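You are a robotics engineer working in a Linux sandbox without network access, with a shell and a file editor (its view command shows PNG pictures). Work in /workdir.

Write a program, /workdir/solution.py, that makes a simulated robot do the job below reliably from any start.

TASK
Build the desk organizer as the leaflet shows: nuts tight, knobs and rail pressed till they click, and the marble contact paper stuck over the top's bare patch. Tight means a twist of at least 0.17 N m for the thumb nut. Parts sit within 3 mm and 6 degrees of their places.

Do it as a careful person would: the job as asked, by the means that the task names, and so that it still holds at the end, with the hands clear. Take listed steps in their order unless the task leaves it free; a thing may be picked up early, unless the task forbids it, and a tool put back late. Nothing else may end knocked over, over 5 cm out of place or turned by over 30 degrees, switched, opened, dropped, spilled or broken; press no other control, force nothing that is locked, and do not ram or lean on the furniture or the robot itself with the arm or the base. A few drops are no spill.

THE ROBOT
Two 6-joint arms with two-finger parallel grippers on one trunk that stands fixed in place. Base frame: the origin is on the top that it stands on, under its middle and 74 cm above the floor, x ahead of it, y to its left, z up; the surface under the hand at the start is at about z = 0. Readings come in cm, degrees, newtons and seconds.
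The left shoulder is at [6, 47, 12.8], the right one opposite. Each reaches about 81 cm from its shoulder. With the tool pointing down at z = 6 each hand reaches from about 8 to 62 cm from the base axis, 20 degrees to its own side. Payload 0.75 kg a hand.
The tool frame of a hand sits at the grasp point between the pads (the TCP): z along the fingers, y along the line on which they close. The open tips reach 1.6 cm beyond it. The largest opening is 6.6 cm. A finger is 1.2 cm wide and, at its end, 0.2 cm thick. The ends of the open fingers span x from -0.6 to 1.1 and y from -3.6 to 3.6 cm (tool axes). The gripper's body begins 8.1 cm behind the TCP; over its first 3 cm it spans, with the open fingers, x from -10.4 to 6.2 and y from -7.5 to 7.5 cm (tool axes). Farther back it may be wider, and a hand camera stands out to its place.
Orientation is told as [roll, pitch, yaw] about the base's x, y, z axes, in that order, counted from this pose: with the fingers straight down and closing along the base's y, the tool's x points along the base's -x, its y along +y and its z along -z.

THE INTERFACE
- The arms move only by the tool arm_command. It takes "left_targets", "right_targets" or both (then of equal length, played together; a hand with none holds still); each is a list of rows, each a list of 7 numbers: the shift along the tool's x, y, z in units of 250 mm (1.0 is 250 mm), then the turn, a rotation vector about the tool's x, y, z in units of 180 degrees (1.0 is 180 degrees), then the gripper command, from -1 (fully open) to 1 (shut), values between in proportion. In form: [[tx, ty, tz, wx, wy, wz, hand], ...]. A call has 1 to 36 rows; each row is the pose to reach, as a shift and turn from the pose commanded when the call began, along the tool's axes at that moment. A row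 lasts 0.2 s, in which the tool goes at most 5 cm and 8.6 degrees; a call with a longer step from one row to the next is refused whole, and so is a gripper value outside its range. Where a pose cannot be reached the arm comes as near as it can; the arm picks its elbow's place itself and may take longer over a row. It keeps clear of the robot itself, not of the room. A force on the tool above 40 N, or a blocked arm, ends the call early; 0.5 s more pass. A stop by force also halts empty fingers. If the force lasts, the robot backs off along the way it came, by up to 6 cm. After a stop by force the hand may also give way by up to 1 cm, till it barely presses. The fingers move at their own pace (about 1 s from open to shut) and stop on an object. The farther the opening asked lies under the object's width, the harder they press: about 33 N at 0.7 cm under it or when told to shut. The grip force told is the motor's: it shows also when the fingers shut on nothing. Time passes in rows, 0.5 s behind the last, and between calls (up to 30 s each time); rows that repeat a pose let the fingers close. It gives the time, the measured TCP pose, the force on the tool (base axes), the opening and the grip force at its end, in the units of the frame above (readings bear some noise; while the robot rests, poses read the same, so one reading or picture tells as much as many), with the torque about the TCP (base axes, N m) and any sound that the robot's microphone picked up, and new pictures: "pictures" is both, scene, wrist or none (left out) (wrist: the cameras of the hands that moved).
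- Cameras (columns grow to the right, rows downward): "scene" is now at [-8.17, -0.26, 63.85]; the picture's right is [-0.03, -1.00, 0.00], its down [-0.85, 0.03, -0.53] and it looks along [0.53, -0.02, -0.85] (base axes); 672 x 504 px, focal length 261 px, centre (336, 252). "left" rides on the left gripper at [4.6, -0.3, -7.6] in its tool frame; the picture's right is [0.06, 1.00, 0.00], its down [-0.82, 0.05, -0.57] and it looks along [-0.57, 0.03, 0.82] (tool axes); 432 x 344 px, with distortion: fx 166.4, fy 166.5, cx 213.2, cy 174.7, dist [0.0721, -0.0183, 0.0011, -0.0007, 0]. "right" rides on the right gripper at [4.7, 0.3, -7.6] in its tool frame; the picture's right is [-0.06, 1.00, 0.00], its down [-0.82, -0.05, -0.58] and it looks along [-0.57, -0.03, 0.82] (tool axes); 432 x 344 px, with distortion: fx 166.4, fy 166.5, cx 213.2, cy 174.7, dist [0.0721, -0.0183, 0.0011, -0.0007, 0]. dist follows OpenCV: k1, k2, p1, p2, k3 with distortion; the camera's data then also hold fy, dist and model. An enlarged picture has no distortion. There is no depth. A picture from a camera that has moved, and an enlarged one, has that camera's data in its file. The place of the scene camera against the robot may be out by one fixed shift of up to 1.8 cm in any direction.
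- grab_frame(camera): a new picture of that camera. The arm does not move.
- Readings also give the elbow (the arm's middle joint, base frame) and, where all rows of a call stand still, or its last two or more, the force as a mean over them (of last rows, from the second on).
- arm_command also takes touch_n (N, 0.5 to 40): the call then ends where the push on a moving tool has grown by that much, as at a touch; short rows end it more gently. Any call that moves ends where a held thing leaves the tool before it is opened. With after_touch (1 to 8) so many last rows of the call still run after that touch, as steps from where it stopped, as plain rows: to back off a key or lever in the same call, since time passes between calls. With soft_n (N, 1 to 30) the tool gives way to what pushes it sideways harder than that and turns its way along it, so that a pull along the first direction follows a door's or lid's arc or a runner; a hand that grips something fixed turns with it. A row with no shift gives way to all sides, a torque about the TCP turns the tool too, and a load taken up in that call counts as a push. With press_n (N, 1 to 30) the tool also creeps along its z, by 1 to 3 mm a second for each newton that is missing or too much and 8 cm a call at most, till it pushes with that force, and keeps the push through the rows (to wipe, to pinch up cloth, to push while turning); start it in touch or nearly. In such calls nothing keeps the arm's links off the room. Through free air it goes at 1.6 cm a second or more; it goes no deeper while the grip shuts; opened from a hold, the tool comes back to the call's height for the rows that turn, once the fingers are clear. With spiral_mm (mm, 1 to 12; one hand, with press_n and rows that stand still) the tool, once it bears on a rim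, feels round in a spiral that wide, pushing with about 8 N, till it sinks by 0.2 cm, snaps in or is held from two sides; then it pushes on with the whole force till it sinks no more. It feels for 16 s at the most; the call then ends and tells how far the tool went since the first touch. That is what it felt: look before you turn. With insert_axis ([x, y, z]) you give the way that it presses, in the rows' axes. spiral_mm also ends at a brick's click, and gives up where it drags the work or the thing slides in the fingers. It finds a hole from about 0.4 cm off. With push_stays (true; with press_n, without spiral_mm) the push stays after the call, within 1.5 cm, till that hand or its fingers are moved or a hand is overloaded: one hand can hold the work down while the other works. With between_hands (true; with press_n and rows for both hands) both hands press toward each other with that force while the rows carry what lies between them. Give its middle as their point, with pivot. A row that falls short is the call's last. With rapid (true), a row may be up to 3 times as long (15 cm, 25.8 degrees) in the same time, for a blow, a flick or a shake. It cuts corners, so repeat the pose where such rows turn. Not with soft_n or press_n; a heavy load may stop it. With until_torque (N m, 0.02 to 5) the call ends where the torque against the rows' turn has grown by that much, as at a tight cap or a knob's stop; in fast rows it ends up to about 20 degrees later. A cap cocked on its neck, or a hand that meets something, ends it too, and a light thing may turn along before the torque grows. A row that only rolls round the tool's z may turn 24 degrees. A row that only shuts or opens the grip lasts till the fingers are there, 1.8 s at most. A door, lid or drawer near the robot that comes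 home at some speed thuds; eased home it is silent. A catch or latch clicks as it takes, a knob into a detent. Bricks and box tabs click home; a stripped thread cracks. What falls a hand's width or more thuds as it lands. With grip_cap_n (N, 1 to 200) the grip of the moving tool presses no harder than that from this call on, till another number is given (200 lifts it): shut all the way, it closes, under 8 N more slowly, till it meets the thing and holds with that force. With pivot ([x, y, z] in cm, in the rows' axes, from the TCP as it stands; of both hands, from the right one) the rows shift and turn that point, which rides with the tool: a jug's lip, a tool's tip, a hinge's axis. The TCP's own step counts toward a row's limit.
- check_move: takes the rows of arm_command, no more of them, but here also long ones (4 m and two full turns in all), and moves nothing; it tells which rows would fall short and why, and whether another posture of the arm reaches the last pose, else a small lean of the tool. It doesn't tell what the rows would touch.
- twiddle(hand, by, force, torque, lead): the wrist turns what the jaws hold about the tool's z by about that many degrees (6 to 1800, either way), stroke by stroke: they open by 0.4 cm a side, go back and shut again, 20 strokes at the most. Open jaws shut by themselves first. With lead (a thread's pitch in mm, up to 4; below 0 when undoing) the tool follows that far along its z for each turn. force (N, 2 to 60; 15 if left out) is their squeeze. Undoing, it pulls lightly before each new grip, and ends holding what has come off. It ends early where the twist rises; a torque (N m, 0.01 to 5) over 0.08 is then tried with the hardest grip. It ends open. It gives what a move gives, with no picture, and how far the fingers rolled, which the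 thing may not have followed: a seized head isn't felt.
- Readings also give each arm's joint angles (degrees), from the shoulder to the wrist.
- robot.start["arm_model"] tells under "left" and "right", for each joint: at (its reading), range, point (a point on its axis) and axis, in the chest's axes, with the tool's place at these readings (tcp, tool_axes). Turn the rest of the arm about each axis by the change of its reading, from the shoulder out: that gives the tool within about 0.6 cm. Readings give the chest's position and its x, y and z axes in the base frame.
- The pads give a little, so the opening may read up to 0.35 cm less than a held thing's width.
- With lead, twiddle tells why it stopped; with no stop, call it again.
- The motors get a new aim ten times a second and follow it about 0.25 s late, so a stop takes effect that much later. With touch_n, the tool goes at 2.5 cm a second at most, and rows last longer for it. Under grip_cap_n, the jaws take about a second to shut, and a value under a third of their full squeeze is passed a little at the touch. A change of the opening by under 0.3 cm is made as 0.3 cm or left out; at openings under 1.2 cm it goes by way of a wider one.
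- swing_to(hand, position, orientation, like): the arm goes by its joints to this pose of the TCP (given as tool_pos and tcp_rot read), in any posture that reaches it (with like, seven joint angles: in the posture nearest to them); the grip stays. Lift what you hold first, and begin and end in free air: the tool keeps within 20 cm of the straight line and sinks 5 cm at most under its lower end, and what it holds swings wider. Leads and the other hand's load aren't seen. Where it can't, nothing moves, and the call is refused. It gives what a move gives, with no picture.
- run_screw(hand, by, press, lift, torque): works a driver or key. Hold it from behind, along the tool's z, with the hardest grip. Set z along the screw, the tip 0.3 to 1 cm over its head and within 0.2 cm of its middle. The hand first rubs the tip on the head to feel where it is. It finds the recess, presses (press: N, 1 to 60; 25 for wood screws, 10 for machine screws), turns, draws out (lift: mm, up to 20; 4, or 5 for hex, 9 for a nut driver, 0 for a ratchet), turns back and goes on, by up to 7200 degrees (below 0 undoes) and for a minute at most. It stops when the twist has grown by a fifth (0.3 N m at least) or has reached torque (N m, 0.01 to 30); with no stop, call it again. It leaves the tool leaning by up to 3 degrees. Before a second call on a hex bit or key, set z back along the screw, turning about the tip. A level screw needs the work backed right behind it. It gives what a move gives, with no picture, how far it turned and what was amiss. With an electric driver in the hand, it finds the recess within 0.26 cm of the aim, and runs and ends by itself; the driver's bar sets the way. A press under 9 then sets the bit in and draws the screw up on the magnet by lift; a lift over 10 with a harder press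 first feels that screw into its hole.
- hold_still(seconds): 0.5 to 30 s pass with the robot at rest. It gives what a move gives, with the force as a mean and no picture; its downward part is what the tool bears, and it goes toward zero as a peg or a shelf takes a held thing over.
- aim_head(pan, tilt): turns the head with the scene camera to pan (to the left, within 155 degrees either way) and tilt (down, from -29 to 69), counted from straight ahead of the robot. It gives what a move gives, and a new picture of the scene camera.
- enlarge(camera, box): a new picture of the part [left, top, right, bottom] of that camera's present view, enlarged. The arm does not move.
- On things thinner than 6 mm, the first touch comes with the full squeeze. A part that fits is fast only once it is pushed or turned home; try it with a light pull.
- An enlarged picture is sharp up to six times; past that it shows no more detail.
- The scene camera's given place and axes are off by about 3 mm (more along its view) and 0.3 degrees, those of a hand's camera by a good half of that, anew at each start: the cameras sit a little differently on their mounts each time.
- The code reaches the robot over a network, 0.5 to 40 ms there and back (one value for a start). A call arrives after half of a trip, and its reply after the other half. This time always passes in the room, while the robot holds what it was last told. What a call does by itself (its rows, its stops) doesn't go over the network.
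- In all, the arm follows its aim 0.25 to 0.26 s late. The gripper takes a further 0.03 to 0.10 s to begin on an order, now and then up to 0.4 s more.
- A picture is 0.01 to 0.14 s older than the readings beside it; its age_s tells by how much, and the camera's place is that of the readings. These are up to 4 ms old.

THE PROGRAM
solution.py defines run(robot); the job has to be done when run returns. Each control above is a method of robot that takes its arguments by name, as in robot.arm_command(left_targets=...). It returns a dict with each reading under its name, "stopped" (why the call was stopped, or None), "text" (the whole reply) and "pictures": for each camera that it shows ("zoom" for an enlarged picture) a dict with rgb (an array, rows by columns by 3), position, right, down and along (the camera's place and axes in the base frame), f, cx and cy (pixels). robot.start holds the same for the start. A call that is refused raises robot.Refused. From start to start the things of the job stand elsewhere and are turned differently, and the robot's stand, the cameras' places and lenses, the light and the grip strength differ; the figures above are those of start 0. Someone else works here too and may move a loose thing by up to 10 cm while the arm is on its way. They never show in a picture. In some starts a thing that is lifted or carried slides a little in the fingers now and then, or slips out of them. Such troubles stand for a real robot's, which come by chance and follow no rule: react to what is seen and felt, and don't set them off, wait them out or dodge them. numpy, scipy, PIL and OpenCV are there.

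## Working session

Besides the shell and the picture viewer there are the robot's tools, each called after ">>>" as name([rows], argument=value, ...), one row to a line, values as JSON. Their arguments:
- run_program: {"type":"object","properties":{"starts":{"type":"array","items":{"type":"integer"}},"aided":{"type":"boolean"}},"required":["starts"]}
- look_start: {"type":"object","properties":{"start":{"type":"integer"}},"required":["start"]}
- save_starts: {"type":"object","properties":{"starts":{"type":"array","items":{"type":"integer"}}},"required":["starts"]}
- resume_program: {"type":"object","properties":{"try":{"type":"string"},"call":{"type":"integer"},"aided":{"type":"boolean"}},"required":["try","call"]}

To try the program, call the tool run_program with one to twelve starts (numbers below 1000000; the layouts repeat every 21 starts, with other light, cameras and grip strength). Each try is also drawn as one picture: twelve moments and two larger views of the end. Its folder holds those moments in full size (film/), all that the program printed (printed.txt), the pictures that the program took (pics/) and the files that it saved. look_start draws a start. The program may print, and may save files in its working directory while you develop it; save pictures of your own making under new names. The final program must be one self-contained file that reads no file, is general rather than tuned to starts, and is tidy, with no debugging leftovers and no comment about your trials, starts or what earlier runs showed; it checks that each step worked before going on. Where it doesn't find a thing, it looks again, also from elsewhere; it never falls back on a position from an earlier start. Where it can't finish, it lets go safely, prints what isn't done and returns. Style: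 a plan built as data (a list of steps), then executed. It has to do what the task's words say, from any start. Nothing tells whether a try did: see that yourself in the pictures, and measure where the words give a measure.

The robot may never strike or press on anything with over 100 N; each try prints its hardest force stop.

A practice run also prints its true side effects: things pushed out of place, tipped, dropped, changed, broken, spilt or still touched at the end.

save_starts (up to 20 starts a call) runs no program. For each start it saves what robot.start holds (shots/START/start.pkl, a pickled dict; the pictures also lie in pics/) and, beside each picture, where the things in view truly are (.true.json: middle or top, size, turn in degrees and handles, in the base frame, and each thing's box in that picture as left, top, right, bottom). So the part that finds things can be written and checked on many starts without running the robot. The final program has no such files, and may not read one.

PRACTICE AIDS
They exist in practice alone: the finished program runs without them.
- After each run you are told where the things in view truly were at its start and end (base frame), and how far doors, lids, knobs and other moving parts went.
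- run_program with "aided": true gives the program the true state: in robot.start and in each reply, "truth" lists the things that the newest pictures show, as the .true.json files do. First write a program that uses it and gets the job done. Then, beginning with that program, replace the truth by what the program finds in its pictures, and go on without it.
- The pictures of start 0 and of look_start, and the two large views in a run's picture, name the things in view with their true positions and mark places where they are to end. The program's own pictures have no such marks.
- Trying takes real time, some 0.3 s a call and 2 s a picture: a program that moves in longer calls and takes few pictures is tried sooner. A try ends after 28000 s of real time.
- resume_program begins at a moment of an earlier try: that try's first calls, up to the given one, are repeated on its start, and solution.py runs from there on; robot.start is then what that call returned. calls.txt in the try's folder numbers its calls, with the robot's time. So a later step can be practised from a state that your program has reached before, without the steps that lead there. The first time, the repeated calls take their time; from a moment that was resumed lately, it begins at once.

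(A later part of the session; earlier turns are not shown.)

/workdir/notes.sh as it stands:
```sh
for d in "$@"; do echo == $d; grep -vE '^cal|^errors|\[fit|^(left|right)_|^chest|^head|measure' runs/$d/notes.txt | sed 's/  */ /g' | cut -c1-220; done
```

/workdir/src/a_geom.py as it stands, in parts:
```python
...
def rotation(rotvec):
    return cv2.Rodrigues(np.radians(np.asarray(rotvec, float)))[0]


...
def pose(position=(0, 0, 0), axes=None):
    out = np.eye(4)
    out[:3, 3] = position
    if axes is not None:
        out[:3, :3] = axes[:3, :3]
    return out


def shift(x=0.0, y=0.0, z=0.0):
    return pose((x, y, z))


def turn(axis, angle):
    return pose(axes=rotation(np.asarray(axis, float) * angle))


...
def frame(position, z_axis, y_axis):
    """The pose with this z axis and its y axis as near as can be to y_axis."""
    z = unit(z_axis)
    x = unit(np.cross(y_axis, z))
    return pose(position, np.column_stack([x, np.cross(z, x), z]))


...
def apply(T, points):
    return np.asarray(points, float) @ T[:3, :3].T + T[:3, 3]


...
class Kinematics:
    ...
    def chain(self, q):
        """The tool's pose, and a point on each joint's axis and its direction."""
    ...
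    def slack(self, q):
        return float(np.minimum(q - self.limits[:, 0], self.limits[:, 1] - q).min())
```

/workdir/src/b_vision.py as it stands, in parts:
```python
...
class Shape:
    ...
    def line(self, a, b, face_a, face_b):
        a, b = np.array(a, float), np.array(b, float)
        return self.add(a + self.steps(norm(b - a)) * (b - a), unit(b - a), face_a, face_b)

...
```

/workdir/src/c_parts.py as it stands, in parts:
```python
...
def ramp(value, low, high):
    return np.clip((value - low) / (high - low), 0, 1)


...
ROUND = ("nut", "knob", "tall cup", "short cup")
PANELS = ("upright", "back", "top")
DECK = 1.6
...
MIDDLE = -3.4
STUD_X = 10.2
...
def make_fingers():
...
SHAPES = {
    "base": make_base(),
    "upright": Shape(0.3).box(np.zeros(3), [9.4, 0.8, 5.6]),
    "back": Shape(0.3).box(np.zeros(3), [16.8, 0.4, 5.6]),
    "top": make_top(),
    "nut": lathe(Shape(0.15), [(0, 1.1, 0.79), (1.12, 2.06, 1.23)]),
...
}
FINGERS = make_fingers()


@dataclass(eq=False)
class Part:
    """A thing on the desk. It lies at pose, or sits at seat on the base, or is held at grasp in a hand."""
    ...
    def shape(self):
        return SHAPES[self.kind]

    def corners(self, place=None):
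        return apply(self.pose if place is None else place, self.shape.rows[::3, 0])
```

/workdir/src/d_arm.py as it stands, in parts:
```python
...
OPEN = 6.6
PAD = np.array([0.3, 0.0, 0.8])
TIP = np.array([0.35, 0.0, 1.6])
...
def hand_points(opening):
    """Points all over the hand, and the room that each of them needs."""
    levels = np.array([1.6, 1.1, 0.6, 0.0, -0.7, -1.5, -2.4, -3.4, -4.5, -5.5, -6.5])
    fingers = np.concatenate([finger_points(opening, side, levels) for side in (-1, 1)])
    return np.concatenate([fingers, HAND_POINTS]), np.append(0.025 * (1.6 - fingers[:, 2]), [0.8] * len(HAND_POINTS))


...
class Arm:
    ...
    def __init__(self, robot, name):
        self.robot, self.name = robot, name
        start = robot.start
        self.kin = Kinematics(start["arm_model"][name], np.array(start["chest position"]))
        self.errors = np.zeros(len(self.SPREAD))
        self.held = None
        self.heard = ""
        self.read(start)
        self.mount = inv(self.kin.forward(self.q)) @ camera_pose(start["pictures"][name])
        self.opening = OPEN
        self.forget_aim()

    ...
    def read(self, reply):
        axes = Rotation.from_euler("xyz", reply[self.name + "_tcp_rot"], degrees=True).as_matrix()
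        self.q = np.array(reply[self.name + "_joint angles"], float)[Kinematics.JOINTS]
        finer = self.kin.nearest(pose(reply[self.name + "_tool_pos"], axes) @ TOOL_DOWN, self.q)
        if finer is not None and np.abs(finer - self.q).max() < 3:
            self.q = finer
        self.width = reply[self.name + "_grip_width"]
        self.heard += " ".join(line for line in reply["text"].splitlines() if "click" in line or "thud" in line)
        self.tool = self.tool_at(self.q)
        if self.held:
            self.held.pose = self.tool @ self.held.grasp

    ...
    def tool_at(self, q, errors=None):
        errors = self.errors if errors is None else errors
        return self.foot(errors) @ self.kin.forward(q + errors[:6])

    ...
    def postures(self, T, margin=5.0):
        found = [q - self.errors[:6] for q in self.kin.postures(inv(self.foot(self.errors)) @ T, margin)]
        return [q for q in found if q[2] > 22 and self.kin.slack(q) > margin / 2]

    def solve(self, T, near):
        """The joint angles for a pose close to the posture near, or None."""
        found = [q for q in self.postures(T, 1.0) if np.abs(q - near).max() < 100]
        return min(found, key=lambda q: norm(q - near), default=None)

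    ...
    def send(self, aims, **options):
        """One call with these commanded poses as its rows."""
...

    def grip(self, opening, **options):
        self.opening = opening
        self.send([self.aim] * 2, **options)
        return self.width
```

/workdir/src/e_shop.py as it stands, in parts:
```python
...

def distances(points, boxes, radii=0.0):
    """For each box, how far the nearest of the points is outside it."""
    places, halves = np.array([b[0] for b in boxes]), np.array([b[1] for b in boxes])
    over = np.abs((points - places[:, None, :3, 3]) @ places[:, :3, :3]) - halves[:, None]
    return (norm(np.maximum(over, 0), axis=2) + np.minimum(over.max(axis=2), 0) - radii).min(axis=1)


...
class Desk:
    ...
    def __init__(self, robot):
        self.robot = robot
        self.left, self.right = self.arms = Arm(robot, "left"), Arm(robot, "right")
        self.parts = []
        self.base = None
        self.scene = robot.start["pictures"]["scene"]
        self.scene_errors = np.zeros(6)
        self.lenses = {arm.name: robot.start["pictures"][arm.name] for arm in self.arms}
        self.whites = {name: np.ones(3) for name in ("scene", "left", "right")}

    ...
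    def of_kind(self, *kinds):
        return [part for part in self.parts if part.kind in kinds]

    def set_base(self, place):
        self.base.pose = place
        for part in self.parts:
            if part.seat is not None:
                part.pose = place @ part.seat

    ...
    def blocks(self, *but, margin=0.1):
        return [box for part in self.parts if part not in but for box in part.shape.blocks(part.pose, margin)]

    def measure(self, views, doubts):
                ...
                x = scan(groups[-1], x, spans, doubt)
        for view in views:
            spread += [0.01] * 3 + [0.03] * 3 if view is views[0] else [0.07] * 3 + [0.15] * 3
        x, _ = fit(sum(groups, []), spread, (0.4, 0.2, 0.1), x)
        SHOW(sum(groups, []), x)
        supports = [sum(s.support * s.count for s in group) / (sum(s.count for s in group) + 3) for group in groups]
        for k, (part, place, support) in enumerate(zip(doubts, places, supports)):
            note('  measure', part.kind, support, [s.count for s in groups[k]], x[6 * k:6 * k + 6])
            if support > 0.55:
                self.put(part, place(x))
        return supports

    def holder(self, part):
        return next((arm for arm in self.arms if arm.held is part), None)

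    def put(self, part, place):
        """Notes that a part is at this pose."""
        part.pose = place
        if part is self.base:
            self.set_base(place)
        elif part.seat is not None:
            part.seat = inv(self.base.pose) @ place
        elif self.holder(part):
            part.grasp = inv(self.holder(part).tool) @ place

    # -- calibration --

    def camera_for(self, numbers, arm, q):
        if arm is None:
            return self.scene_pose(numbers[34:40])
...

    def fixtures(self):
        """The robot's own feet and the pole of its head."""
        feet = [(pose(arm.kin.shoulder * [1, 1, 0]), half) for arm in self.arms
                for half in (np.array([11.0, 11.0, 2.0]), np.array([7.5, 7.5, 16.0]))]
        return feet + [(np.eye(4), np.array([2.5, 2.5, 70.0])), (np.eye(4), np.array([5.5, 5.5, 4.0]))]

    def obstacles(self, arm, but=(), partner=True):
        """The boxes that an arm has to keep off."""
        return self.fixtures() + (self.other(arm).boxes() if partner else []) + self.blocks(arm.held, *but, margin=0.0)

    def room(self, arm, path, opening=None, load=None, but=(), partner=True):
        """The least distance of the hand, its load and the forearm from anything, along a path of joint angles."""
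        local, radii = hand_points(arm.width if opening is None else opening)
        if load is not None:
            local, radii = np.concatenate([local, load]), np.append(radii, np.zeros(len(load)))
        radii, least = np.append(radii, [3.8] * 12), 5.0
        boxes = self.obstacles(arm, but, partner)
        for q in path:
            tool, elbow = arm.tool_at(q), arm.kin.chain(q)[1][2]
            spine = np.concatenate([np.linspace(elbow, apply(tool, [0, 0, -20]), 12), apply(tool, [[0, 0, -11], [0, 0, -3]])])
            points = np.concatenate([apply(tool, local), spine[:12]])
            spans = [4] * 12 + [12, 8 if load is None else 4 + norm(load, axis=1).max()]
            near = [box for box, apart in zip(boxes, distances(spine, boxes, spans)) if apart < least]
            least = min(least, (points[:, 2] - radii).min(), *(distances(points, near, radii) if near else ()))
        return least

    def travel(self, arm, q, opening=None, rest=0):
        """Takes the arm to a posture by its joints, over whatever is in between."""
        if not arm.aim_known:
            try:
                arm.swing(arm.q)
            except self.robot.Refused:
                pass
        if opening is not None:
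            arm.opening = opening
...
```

View /workdir/m.png

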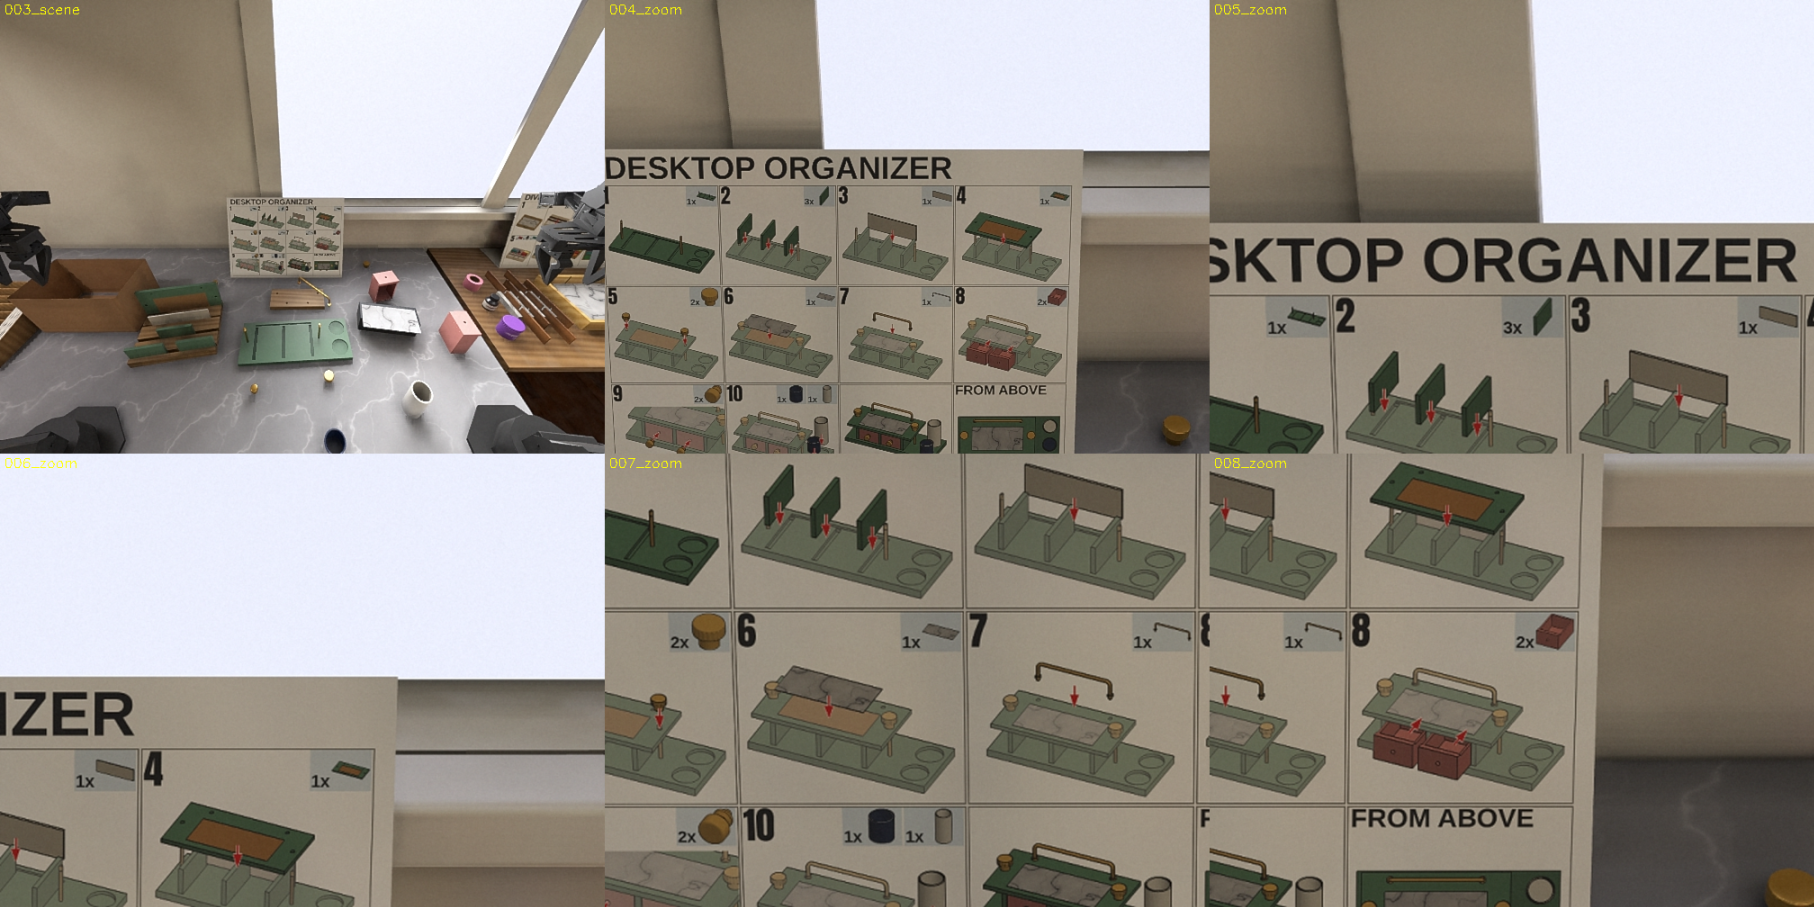

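```bash
cd /workdir && cat runs/010_start0/solution.py | cut -c1-260; sh notes.sh 011_start13 | head -42
```

```text
import sys;sys.path.insert(0,'/workdir/dev')
from boot import *
def fetch(desk,part,place,way=3*EZ):
    t=time.process_time()
    take,leave=best_leg(desk,part,([part.pose],3*EZ),([place],way))
    note('leg',take.arm.name,take.hold.cost,take.cost,leave.cost,take.q,leave.q,time.process_time()-t)
    pick(desk,part,take)
    return leave
def ins(desk,part,seat):
    leave=fetch(desk,part,desk.base.pose@seat);arm=leave.arm;eye=desk.other(arm)
    seat=inv(desk.base.pose)@leave.place
    goal=lambda h:lifted(desk.base.pose@seat,h)@inv(part.grasp)
    approach(desk,arm,goal(7),leave.q)
    arm.move(goal(1.6),rest=1)
    pts=part.corners(desk.base.pose@seat)
    eyes=[arm]+([eye] if desk.watch(eye,pts,arm.tool[:3,1]) else [None])
    look=lambda d:desk.measure([desk.look(pts,e,4) for e in eyes],{desk.base:.4,part:d})
    look(.8)
    off=lambda:twist_of(inv(desk.base.pose@seat@shift(z=-2.8))@part.pose@shift(z=-2.8))
    S=desk.base.pose@seat;half=part.shape.boxes[0][1]
    sy=np.sign(apply(inv(S),arm.kin.shoulder)[1]) if part.kind=='upright' else np.sign(seat[1,1])
    sx=-1 if apply(leave.hold.tool,PAD)[0]>0.5 else 1
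    c=half*[sx,sy,-1]
    P=lambda x,y,z,a,b,g:S@shift(sx*x,sy*y,.6+z)@pose(c)@turn(EZ,g*sx*sy)@turn(EY,sx*b*4.7/half[0])@turn(EX,-sy*a)@pose(-c)@inv(part.grasp)
    w=.6*half[1]
    A=P(-.25,-w,.25,10,2,0)
    arm.move(A,speed=5);arm.settle(A,apply(part.grasp,c),(.08,.06,.12),3);note('  A',twist_of(inv(A)@arm.tool))
    B=P(-.25,-w,-.25,10,3,0);C=P(.15,-w,-.3,10,3,0);D=P(.15,-w,-.3,10,0,0);E=P(.1,.15,-.35,10,0,0);F=P(.05,.12,-.6,0,0,0);G=P(0,0,-.85,0,0,0)
    arm.move(B,B,C,C,D,E,E,F,G,speed=2);note('  down',off())
    look(.4)
    note('  seen',off())
    if part.kind=='back': arm.move(P(0,0,-.7,-1.5,0,0));note('  lean',off())
    arm.grip(leave.hold.opening);arm.held=None;part.seat=seat;desk.set_base(desk.base.pose)
    note('  open',twist_of(inv(S@leave.hold.tool)@arm.tool))
    if part.kind=='back': show_truth(desk,'back')
    arm.move(arm.tool@shift(z=-4),speed=5)
    if part.kind=='back': show_truth(desk,'back')
    desk.travel(eye,Arm.REST)
def walls(desk):
    ups=sorted(desk.of_kind('upright'),key=lambda p:p.pose[0,3])
    for k,p in zip((-1,0,1),ups): ins(desk,p,flat_pose(MIDDLE+8*k,-.4,90,3.8))
    ins(desk,desk.of_kind('back')[0],flat_pose(MIDDLE,4.9,0,3.8))
    desk.travel(desk.left,Arm.REST)
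    truth(desk,'upright','back')
    save(desk,'walls')
def paper(desk):
    p=desk.of_kind('paper')[0];P=p.pose
    leave=fetch(desk,p,P);arm=leave.arm;eye=desk.other(arm)
    eyes=[arm,None]+[eye]*desk.watch(eye,p.corners(),P[:3,0])
    snap(desk,p.corners(),eyes,'lifted');show_truth(desk,'paper',rel=False)
    arm.move(lifted(leave.tool,7));snap(desk,p.corners(),eyes,'high',4);show_truth(desk,'paper',rel=False)
    arm.move(lifted(leave.tool,.5),speed=4);snap(desk,p.corners(),eyes,'down');show_truth(desk,'paper',rel=False)
    arm.grip(1.4);arm.held=None;snap(desk,p.corners(),eyes,'open');show_truth(desk,'paper',rel=False)
    arm.move(pose(-4*unit(arm.tool[:3,2]*[1,1,0]))@arm.tool,speed=4);snap(desk,p.corners(),eyes,'away');show_truth(desk,'paper',rel=False)
def nut(desk):
    p=min(desk.of_kind('nut'),key=lambda p:p.pose[0,3]);seat=shift(MIDDLE+STUD_X,0,STUD_TOP)
    leave=fetch(desk,p,desk.base.pose@seat);arm=leave.arm;eye=desk.other(arm);seat=inv(desk.base.pose)@leave.place
    goal=lambda h:lifted(desk.base.pose@seat,h)@inv(p.grasp)
    approach(desk,arm,goal(4),leave.q);arm.move(goal(.8),rest=1)
    eyes=[arm]+[eye]*desk.watch(eye,p.corners(),arm.tool[:3,0])
    snap(desk,p.corners(),eyes,'nut',.5)
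    desk.measure([desk.look(p.corners(),e,5) for e in eyes],{desk.base:.4,p:.4})
    arm.move(goal(.25));arm.settle(goal(.25),p.grasp[:3,3],(.04,.04,.1))
    off=lambda:twist_of(inv(desk.base.pose@seat)@p.pose)
    note('above',off());arm.move(goal(-.5),speed=2);note('down',off());show_truth(desk,'nut');snap(desk,p.corners(),[eye],'down',1)
    for k in range(3):
        r=desk.robot.twiddle(hand=arm.name,by=360,lead=1.5,torque=.2);arm.read(r);note(r['text'],off());show_truth(desk,'nut','base');snap(desk,p.corners(),[eye],'tw',1)
def knob(desk):
    p=min(desk.of_kind('knob'),key=lambda p:p.pose[1,3]);d=min(desk.of_kind('drawer'),key=lambda p:p.pose[0,3]);seat=shift(z=4.85)
    leave=fetch(desk,p,d.pose@seat);arm=leave.arm;eye=desk.other(arm);seat=inv(d.pose)@leave.place
    goal=lambda h:lifted(d.pose@seat,h)@inv(p.grasp)
    approach(desk,arm,goal(4),leave.q);arm.move(goal(1.2),rest=1)
    eyes=[arm,None]+[eye]*desk.watch(eye,p.corners(),arm.tool[:3,0])
    snap(desk,p.corners(),eyes,'knob',.5)
    desk.measure([desk.look(p.corners(),e,4) for e in eyes],{d:.8,p:.4})
    arm.move(goal(.25));arm.settle(goal(.25),p.grasp[:3,3],(.03,.03,.1))
    off=lambda:twist_of(inv(d.pose@seat)@p.pose)
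    note('above',off());arm.move(goal(-.4),speed=2);note('down',off());show_truth(desk,'knob','drawer',rel=False);snap(desk,p.corners(),eyes[1:],'down',1)
    for n in (3,6,9,12,16,20,25):
        r=arm.send([arm.aim]*8,press_n=n);note(n,off(),r['stopped'],r[arm.name+'_contact_force'],arm.heard)
        if 'click' in arm.heard: break
    show_truth(desk,'knob','drawer',rel=False);snap(desk,p.corners(),eyes[1:],'in',1)
def base(desk):
    b=desk.base;B=b.pose;N=flat_pose(28,-2,-90)
    take,leave=best_leg(desk,b,([B],.3*EZ),([N],.3*EZ));arm=take.arm;note(arm.name,take.q,leave.q)
    pick(desk,b,take);show_truth(desk,'base',rel=False)
    arm.move(lifted(take.tool,2));show_truth(desk,'base',rel=False)
    arm.move(lifted(leave.tool,2),speed=6);show_truth(desk,'base',rel=False)
    arm.move(leave.tool,speed=4);arm.grip(2.5);arm.held=None;arm.move(lifted(leave.tool,8));show_truth(desk,'base',rel=False)
def top(desk):
    p=desk.of_kind('top')[0];place=desk.base.pose@shift(MIDDLE,0,14)
    leave=fetch(desk,p,place);arm=leave.arm;eye=desk.other(arm)
    approach(desk,arm,lifted(leave.tool,4),leave.q);show_truth(desk,'top');note(twist_of(inv(desk.base.pose)@p.pose))
    snap(desk,p.corners(),[arm,None],'top')
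    arm.move(lifted(leave.tool,8)@turn(EZ,60*-np.sign(arm.q[5])),lifted(leave.tool,8)@turn(EZ,150*-np.sign(arm.q[5])));snap(desk,p.corners(),[None],'under')
def run(robot):
    desk=boot(robot)
    {0:walls,13:walls,8:paper,12:nut,2:knob,1:base,15:top}[START](desk)
== 011_start13
leg upright left 1.25 0.05 0.23 [ 43.15 3.57 119.68 -0.82 55.38 -55.97] [ 61.84 12.73 106.46 -0.83 59.44 -119.4 ]
 gripped upright 0.67 [ 0.05 -0.01 0.07 -0.06 0.07 -0.29]
 seen [-0.09 0.16 1.56 1.04 0.16 -0.03]
 lined [ 0.05 -0.02 0.04 0.35 0.04 -0.09]
 down [ 0.42 -0.37 0.4 ]
 down [ 0.27 -0.12 0.38]
 down [ 0.28 -0.16 0.48]
 seen [ 0.28 -0.12 0.54 -0.71 -0.11 0.17]
leg upright left 0.0 0.11 0.06 [ 16.06 -6.18 131.48 -0.81 53.32 -83.08] [63.14 27.44 83.19 -0.83 68.01 61.88]
 gripped upright 0.67 [-0.04 0.06 -0.22 -0.68 0.03 -0.03]
 seen [-0.05 -0.07 1.47 -1.22 -0.4 -0.32]
 lined [ 0.06 0.04 0.03 0.34 0.13 -0.12]
 down [-0.45 0.22 0.29]
 down [ 0.01 -0.21 0.18]
 down [-0.06 -0.22 -0.07]
 seen [-0.08 -0.09 0.07 -0.28 -0.23 -0.18]
leg upright left 1.25 0.08 0.2 [ 29.89 5.29 117.4 -0.81 55.94 -69.24] [ 70.05 39.89 61.39 -0.83 77.36 -111.22]
 gripped upright 0.7 [-0.13 -0.01 0.1 0.04 0.01 0.47]
 seen [-0.16 0.06 1.72 1.43 -0.15 0.1 ]
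 lined [-0.04 0.13 0.11 -0.07 0.35 -0.13]
 down [ 0.46 -0.26 0.49]
 down [-0.07 0.13 0.37]
 down [0.08 0.1 0.34]
 seen [ 0.09 0.09 0.44 0.49 -0.91 0.5 ]
leg back left 0.4 1.18 0.02 [ 29.35 12.94 105.94 -0.81 59.75 -69.78] [ 60.44 39.96 60.61 -0.82 78.07 -30.73]
 gripped back 0.29 [-0. 0.09 -0.02 0.06 -0.03 0.11]
 seen [-0.34 0.23 1.9 -0.21 -0.34 -0.12]
 lined [ 0.04 -0. -0.24 0.72 -0.27 -0.22]
 down [ 0.44 0.05 -0.07]
 down [-0.03 0. -0.09]
 down [-0.05 -0. -0.05]
 seen [-0.15 0. 0.06 -0.34 0.48 -0. ]
 TRUE upright [-3.4 -0.4 3.8] yaw 90 tilt 0 [1.0, 6.6]
 TRUE upright [-11.7 -0.3 4.3] yaw -73 tilt 25 [1.6, 7.0]
 TRUE upright [ 4.6 -0.4 3.8] yaw -90 tilt 0 [1.0, 6.6]
 TRUE back [-3.4 4.9 3.8] yaw 0 tilt 0 [1.0, 6.6]
leg top left 0.44 0.23 1.73 [ 7.53 13.67 98.17 31. 70.16 -102.82] [ 36.07 54.68 63.01 71.2 106.2 -36.9 ]
 gripped top 0.74 [ 0. -0.03 0.04 0.38 0.3 -0.14]
 seen [ 0.16 0.11 1.61 0.24 0.26 -0.15]
 lined [-0.04 0.03 -0.1 -0.05 -0.26 -0.1 ]
 seen [-0.06 0.23 0.9 0.02 -0.38 -0.05]
```

```bash
cd /workdir && python3 - <<'E'
import re
def sub(fn,a,b):
    s=open(fn).read(); assert s.count(a)==1,(fn,a,s.count(a)); open(fn,'w').write(s.replace(a,b))
sub('src/d_arm.py','''self.heard += " ".join(line for line in reply["text"].splitlines() if "click" in line or "thud" in line)''',
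 '''self.heard += " ".join(line for line in reply["text"].splitlines() if line.startswith("heard"))''')
sub('src/d_arm.py','''        self.held = None
        self.heard''','''        self.held = self.hold = None
        self.heard''')
sub('src/d_arm.py','''    def grip(self, opening''','''    def roll(self, angle, step=22.0, **options):
        """Turns the hand about its own axis."""
        count = int(abs(angle) / step) + 1
        self.goal[5] += self.kin.sense * angle
        self.side[5] = np.sign(self.kin.sense * angle)
        return self.send([self.aim @ turn(EZ, angle * (k + 1) / count) for k in range(count)], **options)

    def grip(self, opening''')
s=open('src/e_shop.py').read()
a=s.index('    def fixtures(self)');b=s.index('    def travel(self')
s=s[:a]+'''    def fixtures(self):
        """The desk top (which fingertips may touch), what else stands on it, the robot's feet and its pole."""
        feet = [(pose(arm.kin.shoulder * [1, 1, 0]), half) for arm in self.arms for half in ([11, 11, 2], [7.5, 7.5, 16])]
        pole = [(np.eye(4), half) for half in ([2.5, 2.5, 70], [5.5, 5.5, 4])]
        return [(shift(z=-50.35), [200, 200, 50])] + self.clutter + feet + pole

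    def clearances(self, arm, path, opening=None, load=None, but=(), partner=True):
        """How near the hand, its load and the forearm come to each part along a path of joint angles; None is the rest."""
        local, radii = hand_points(arm.width if opening is None else opening)
        if load is not None:
            local, radii = np.concatenate([local, load]), np.append(radii, np.zeros(len(load)))
        radii = np.append(radii, [3.8] * 12)
        spans = [4] * 12 + [12, 8 if load is None else 4 + norm(load, axis=1).max()]
        rows = [(None, *box) for box in self.fixtures() + (self.other(arm).boxes() if partner else [])]
        rows += [(part, *box) for part in self.parts if part is not arm.held and part not in but
                 for box in part.shape.blocks(part.pose, 0.0)]
        owners, places, halves = (np.array(column) for column in zip(*rows))
        least = np.full(len(rows), 5.0)
        for q in path:
            tool, elbow = arm.tool_at(q), arm.kin.chain(q)[1][2]
            spine = np.concatenate([np.linspace(elbow, apply(tool, [0, 0, -20]), 12), apply(tool, [[0, 0, -11], [0, 0, -3]])])
            points = np.concatenate([apply(tool, local), spine[:12]])
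            near = distances(spine, places, halves, spans) < least
            least[near] = np.minimum(least[near], distances(points, places[near], halves[near], radii))
        return {owners[k]: least[k] for k in np.argsort(-least)}

    def room(self, arm, path, opening=None, load=None):
        return min(self.clearances(arm, path, opening, load).values())

'''+s[b:]
s=s.replace('''def distances(points, boxes, radii=0.0):
    """For each box, how far the nearest of the points is outside it."""
    places, halves = np.array([b[0] for b in boxes]), np.array([b[1] for b in boxes])
''','''def distances(points, places, halves, radii=0.0):
    """For each box, how far the nearest of the points is outside it."""
    places, halves = np.asarray(places), np.asarray(halves)
''')
s=s.replace('''        self.parts = []
''','''        self.parts, self.clutter = [], []
''')
s=s.replace('''        if part is self.base:
            self.set_base(place)
        elif part.seat is not None:
            part.seat = inv(self.base.pose) @ place
        elif self.holder(part):
            part.grasp = inv(self.holder(part).tool) @ place
''','''        if self.holder(part):
            part.grasp = inv(self.holder(part).tool) @ place
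        elif part is self.base:
            self.set_base(place)
        elif part.seat is not None:
            part.seat = inv(self.base.pose) @ place
''')
s=s.replace('if support > 0.55:\n                self.put','if support > FOUND:\n                self.put').replace('def distances(','FOUND = 0.62\n\n\ndef distances(',1)
s=s.replace('''    def set_base(self''','''    def loose(self, *kinds):
        return [part for part in self.of_kind(*kinds) if part.seat is None]

    def seated(self, kind, seat):
        """The part of this kind that sits nearest to a seat."""
        return min((part for part in self.of_kind(kind) if part.seat is not None), key=lambda part: gap(part.seat, seat)[0])

    def set_base(self''')
open('src/e_shop.py','w').write(s)
sub('src/c_parts.py','FINGERS = make_fingers()\n','''FINGERS = make_fingers()
# How a part may be put down on the desk.
STANCES = {"drawer": [shift(z=4.85), shift(z=2.35) @ turn(EX, 90)],
           "rail": [shift(0, 2 * k, 0.56) @ turn(EX, 94 * k) for k in (-1, 1)]}
''')
sub('src/c_parts.py','PANELS = (','SMALL = (*ROUND, "rail", "drawer")\nPANELS = (')
E
cat > src/f_plan.py <<'E'
from e_shop import *


# ----------------------------------------------------------------------------
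# Ways to hold each part, and the choice among them.
# ----------------------------------------------------------------------------

@dataclass(eq=False)
class Hold:
    """The tool's pose in a part's frame, the part's width there, and how far the fingers open for it."""
    tool: np.ndarray
    width: float
    opening: float
    cost: float


def fan(point, inward, closing, width, play, leans, cost=0.0):
    """Holds with the pads at a point of a part, leaning about the line on which they close."""
    return [Hold(frame(point, rotation(lean * closing) @ inward, side * closing) @ pose(-PAD), width,
                 min(width + play, OPEN), cost + (lean / 45) ** 2) for lean in leans for side in (-1, 1)]


def spins(count):
    return [turn(EZ, 360 * k / count) for k in range(count)]


def touches(point, way, leans):
    """Shut fingers with their tips on a point of a part, which they are to push along way."""
    holds = []
    for lean, spin, roll in itertools.product(leans, spins(12), spins(4)):
        T = frame(point, way, np.roll(way, 1)) @ spin @ turn(EY, lean) @ roll
        reach = 0.45 * abs(way @ T[:3, 0]) + 0.2 * abs(way @ T[:3, 1])
        holds.append(Hold(pose(-reach * way) @ T @ pose(-TIP), 0.0, 0.0, (lean / 45) ** 2))
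    return holds


LEANS = range(-60, 61, 15)
PAPER_PITCH = 18
HOLDS = {
    "base": [h for k in (-1, 1) for spin in spins(12)[:6]
             for h in fan([MIDDLE + k * STUD_X, 0, 3.2], -EZ, spin[:3, 1], 0.6, 2.0, [0], 3 - 3 * k)],
    "upright": [h for x in (-2.5, 0, 2.5) for h in fan([x, 0, 1.5], -EZ, EY, 0.8, 1.4, LEANS, 0.5 * abs(x))],
    "back": [h for x in (-4, 0, 4) for h in fan([x, 0, 1.8], -EZ, EY, 0.4, 0.9, LEANS, 0.1 * abs(x))],
    "top": [h for x in (-4, 0, 4) for h in fan([x, 4.6, 0], -EY, EZ, 0.8, 0.8, LEANS, 0.1 * abs(x))],
    "nut": [Hold(frame([0, 0, 2.2], -EZ, EY), 2.5, 3.8, 0.0)] + fan([0, 0, 1.55], -EZ, EY, 2.5, 1.5, (15, 30, 45, 60), 0.5),
    "paper": [Hold(shift(x, -2.8) @ turn(EZ, yaw) @ turn(EX, -PAPER_PITCH) @ h.tool, 0.3, 1.4, 0.3 * abs(x) + (yaw / 45) ** 2)
              for x in (-3, 0, 3) for yaw in LEANS for h in fan([0, 0, 0], EY, EZ, 0, 0, [0])],
    "rail": [h for x in (-4, 0, 4) for h in fan([x, 0, 3.8], -EZ, EY, 0.6, 1.6, LEANS, 0.2 * abs(x))]
    + [h for x in (-4, 0, 4) for k in (-1, 1) for lean in LEANS
       for h in fan([x, k * (0.8 * np.cos(np.radians(lean)) + 0.5 * np.sin(np.radians(abs(lean))) - 0.35), 3.8],
                    -k * EY, EZ, 0.6, 1.6, [lean], 1 + 0.2 * abs(x))],
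    "drawer": fan([0, 0, 4.2], -EZ, EY, 4.7, 1.8, LEANS) + fan([0, 1.3, 4.4], -EY, EZ, 0.9, 1.2, range(-45, 46, 15))
    + [h for x in (-3.3, 3.3) for h in fan([x, 0.8, 1.0], -EY, EX, 0.4, 1.4, (20, 30, 40), 1.5)],
    "knob": fan([0, 0, 2.15], -EZ, EY, 1.8, 1.5, (0, 15, 30, 45, 55)),
    "tall cup": fan([0, 0, 7.6], -EZ, EY, 4.4, 1.2, range(0, 61, 15)),
    "short cup": fan([0, 0, 3.3], -EZ, EY, 4.4, 1.2, range(0, 61, 15)),
}
ALIKE = {kind: spins(24 if kind in ROUND else 2 if kind in ("upright", "back", "rail") else 1) for kind in SHAPES}
UP = [shift(z=1.5), shift(z=3.5)]


@dataclass(eq=False)
class Site:
    """Poses in which a part may be taken or left, the best first, and the moves by which it goes from there."""
    places: list
    way: list = field(default_factory=lambda: UP)
    holds: list = None


@dataclass(eq=False)
class Stop:
    """An arm with a part at the place where it takes or leaves it, and the loose parts that are in its way."""
    arm: Arm
    hold: Hold
    place: np.ndarray
    spin: np.ndarray
    way: list
    q: np.ndarray
    cost: float
    blockers: list = None

    @property
    def tool(self):
        return self.place @ self.hold.tool


def strain(arm, q):
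    """How awkward a posture is: near a limit, stretched out, with a straight or twisted wrist."""
    return (max(1 - arm.kin.slack(q) / 25, 0) + max(2.5 - q[2] / 20, 0) + max(2.5 - abs(q[4]) / 10, 0)
            + (q[3] / 130) ** 2 + (q[5] / 250) ** 2 + 0.5 * (q[4] < 0))


def best_stop(desk, arm, part, hold, site, limit):
    """The easiest way for an arm to have a part in this hold at a site, or None if all cost more than limit."""
    stops = [Stop(arm, hold, place @ spin, spin, site.way, q, strain(arm, q) + rank / len(site.places))
             for rank, place in enumerate(site.places) for spin in (ALIKE[part.kind] if hold.width else spins(1))
             for q in arm.postures(place @ spin @ hold.tool)]
    best = None
    for stop in sorted(stops, key=lambda stop: stop.cost):
        if stop.cost >= limit:
            break
        path = [stop.q]
        for T in [stop.tool @ shift(z=-4)] + [move @ stop.tool for move in stop.way]:
            path.append(None if path[-1] is None else arm.solve(T, path[-1], 60))
        if path[-1] is None:
            continue
        rooms = {}
        for piece, load in ((path[:1], None), (path[1:-1], None), (path[-1:], part.corners(inv(hold.tool)))):
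            for other, room in desk.clearances(arm, piece, hold.opening, load if part.seat is None else None, [part], False).items():
                rooms[other] = min(room, rooms.get(other, room))
            stop.blockers = [other for other, room in rooms.items() if room < 0.1]
            if not set(stop.blockers) <= set(desk.loose(*SMALL)):
                break
        else:
            stop.cost += 2 * ramp(min(room for room in rooms.values() if room >= 0.1), 0.9, 0.1) + 4 * len(stop.blockers)
            if stop.cost < limit:
                best, limit = stop, stop.cost - 0.15
    return best


def all_stops(desk, part, site, arms, leeway):
    """The best stop for each arm and hold, as far as it comes within leeway of the very best."""
    stops, limit = [], 18.0
    for hold, arm in itertools.product(sorted(site.holds or HOLDS[part.kind], key=lambda hold: hold.cost), arms):
        stop = hold.cost < limit and best_stop(desk, arm, part, hold, site, limit - hold.cost)
        if stop:
            stop.cost += hold.cost
            stops.append(stop)
            limit = min(limit, stop.cost + leeway)
    return sorted(stops, key=lambda stop: stop.cost)


def free_spots(desk, part, near, avoid=()):
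    """Sites on the bare desk where a part can be put down, those first that are nearest to all the points near."""
    spots = np.array(list(itertools.product(np.arange(9, 46, 1.5), np.arange(-40, 30, 1.5), [1.0])))
    boxes = [box for other in desk.parts if other is not part for box in other.shape.blocks(other.pose)]
    boxes += desk.fixtures()[1:] + list(avoid)
    places, halves = (np.array(column) for column in zip(*boxes))
    radius = np.ptp(part.shape.rows[:, 0, :2], axis=0).max() * 0.6
    rooms = np.array([distances(spot[None], places, halves).min() for spot in spots]) - radius
    costs = np.max([norm(spots[:, :2] - point[:2], axis=1) for point in near], axis=0) + 8 * ramp(rooms, 7, 1)
    chosen = []
    for k in np.argsort(costs):
        if rooms[k] > 1.5 and len(chosen) < 8 and all(norm(spots[k] - spot) > 4 for spot in chosen):
            chosen.append(spots[k])
    return [Site([shift(*spot[:2]) @ spin @ stance for stance in STANCES.get(part.kind, spins(1))
                  for spin in spins(1 if part.kind in ROUND else 18)]) for spot in chosen]


def best_leg(desk, part, start, end):
    """The cost of taking a part from start to end, the first two stops of that route, and whether they are all."""
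    takes, leaves = (all_stops(desk, part, site, desk.arms, 6.0) for site in (start, end))
    legs = [(take.cost + leave.cost - take.hold.cost, take, leave, True) for take in takes for leave in leaves
            if take.arm is leave.arm and take.hold is leave.hold]
    best = min(legs + [(30.0, None, None, False)], key=lambda leg: leg[0])
    for take, leave in sorted(itertools.product(takes, leaves), key=lambda pair: pair[0].cost + pair[1].cost)[:12]:
        cost = take.cost + leave.cost + 3.0
        if cost + 1.0 < best[0]:
            near = [stop.arm.kin.shoulder * [4, 0.5, 0] for stop in (take, leave)]
            for spot in free_spots(desk, part, near):
                down = best_stop(desk, take.arm, part, take.hold, spot, min(best[0] - cost - 0.5, 4))
                again = down and best_stop(desk, leave.arm, part, leave.hold, spot, min(best[0] - cost - 0.5, 4))
                for place in spot.places if again else ():
                    again = best_stop(desk, leave.arm, part, leave.hold, Site([place]), min(best[0] - cost - 0.3, 4))
                    down = again and best_stop(desk, take.arm, part, take.hold, Site([place]), min(best[0] - cost - again.cost, 4))
                    if down:
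                        best = (cost + down.cost + again.cost, take, down, False)
    return best
E
python3 - <<'E'
def sub(fn,a,b):
    s=open(fn).read(); assert s.count(a)==1,(fn,a,s.count(a)); open(fn,'w').write(s.replace(a,b))
sub('/workdir/src/d_arm.py','def solve(self, T, near):','def solve(self, T, near, within=100):')
sub('/workdir/src/d_arm.py','.max() < 100]','.max() < within]')
E
cat > dev/ed.py <<'E'
def sub(fn,a,b):
    fn='/workdir/'+(fn if '/' in fn or '.' in fn else 'src/'+fn+'.py')
    s=open(fn).read(); assert s.count(a)==1,(fn,a,s.count(a)); open(fn,'w').write(s.replace(a,b))
def between(fn,a,b,new):
    fn='/workdir/'+(fn if '/' in fn or '.' in fn else 'src/'+fn+'.py')
    s=open(fn).read(); assert s.count(a)==1,(fn,a,s.count(a)); i=s.index(a); j=s.index(b,i+1) if b else len(s); open(fn,'w').write(s[:i]+new+s[j:])
E
```

```text
(no output)
```

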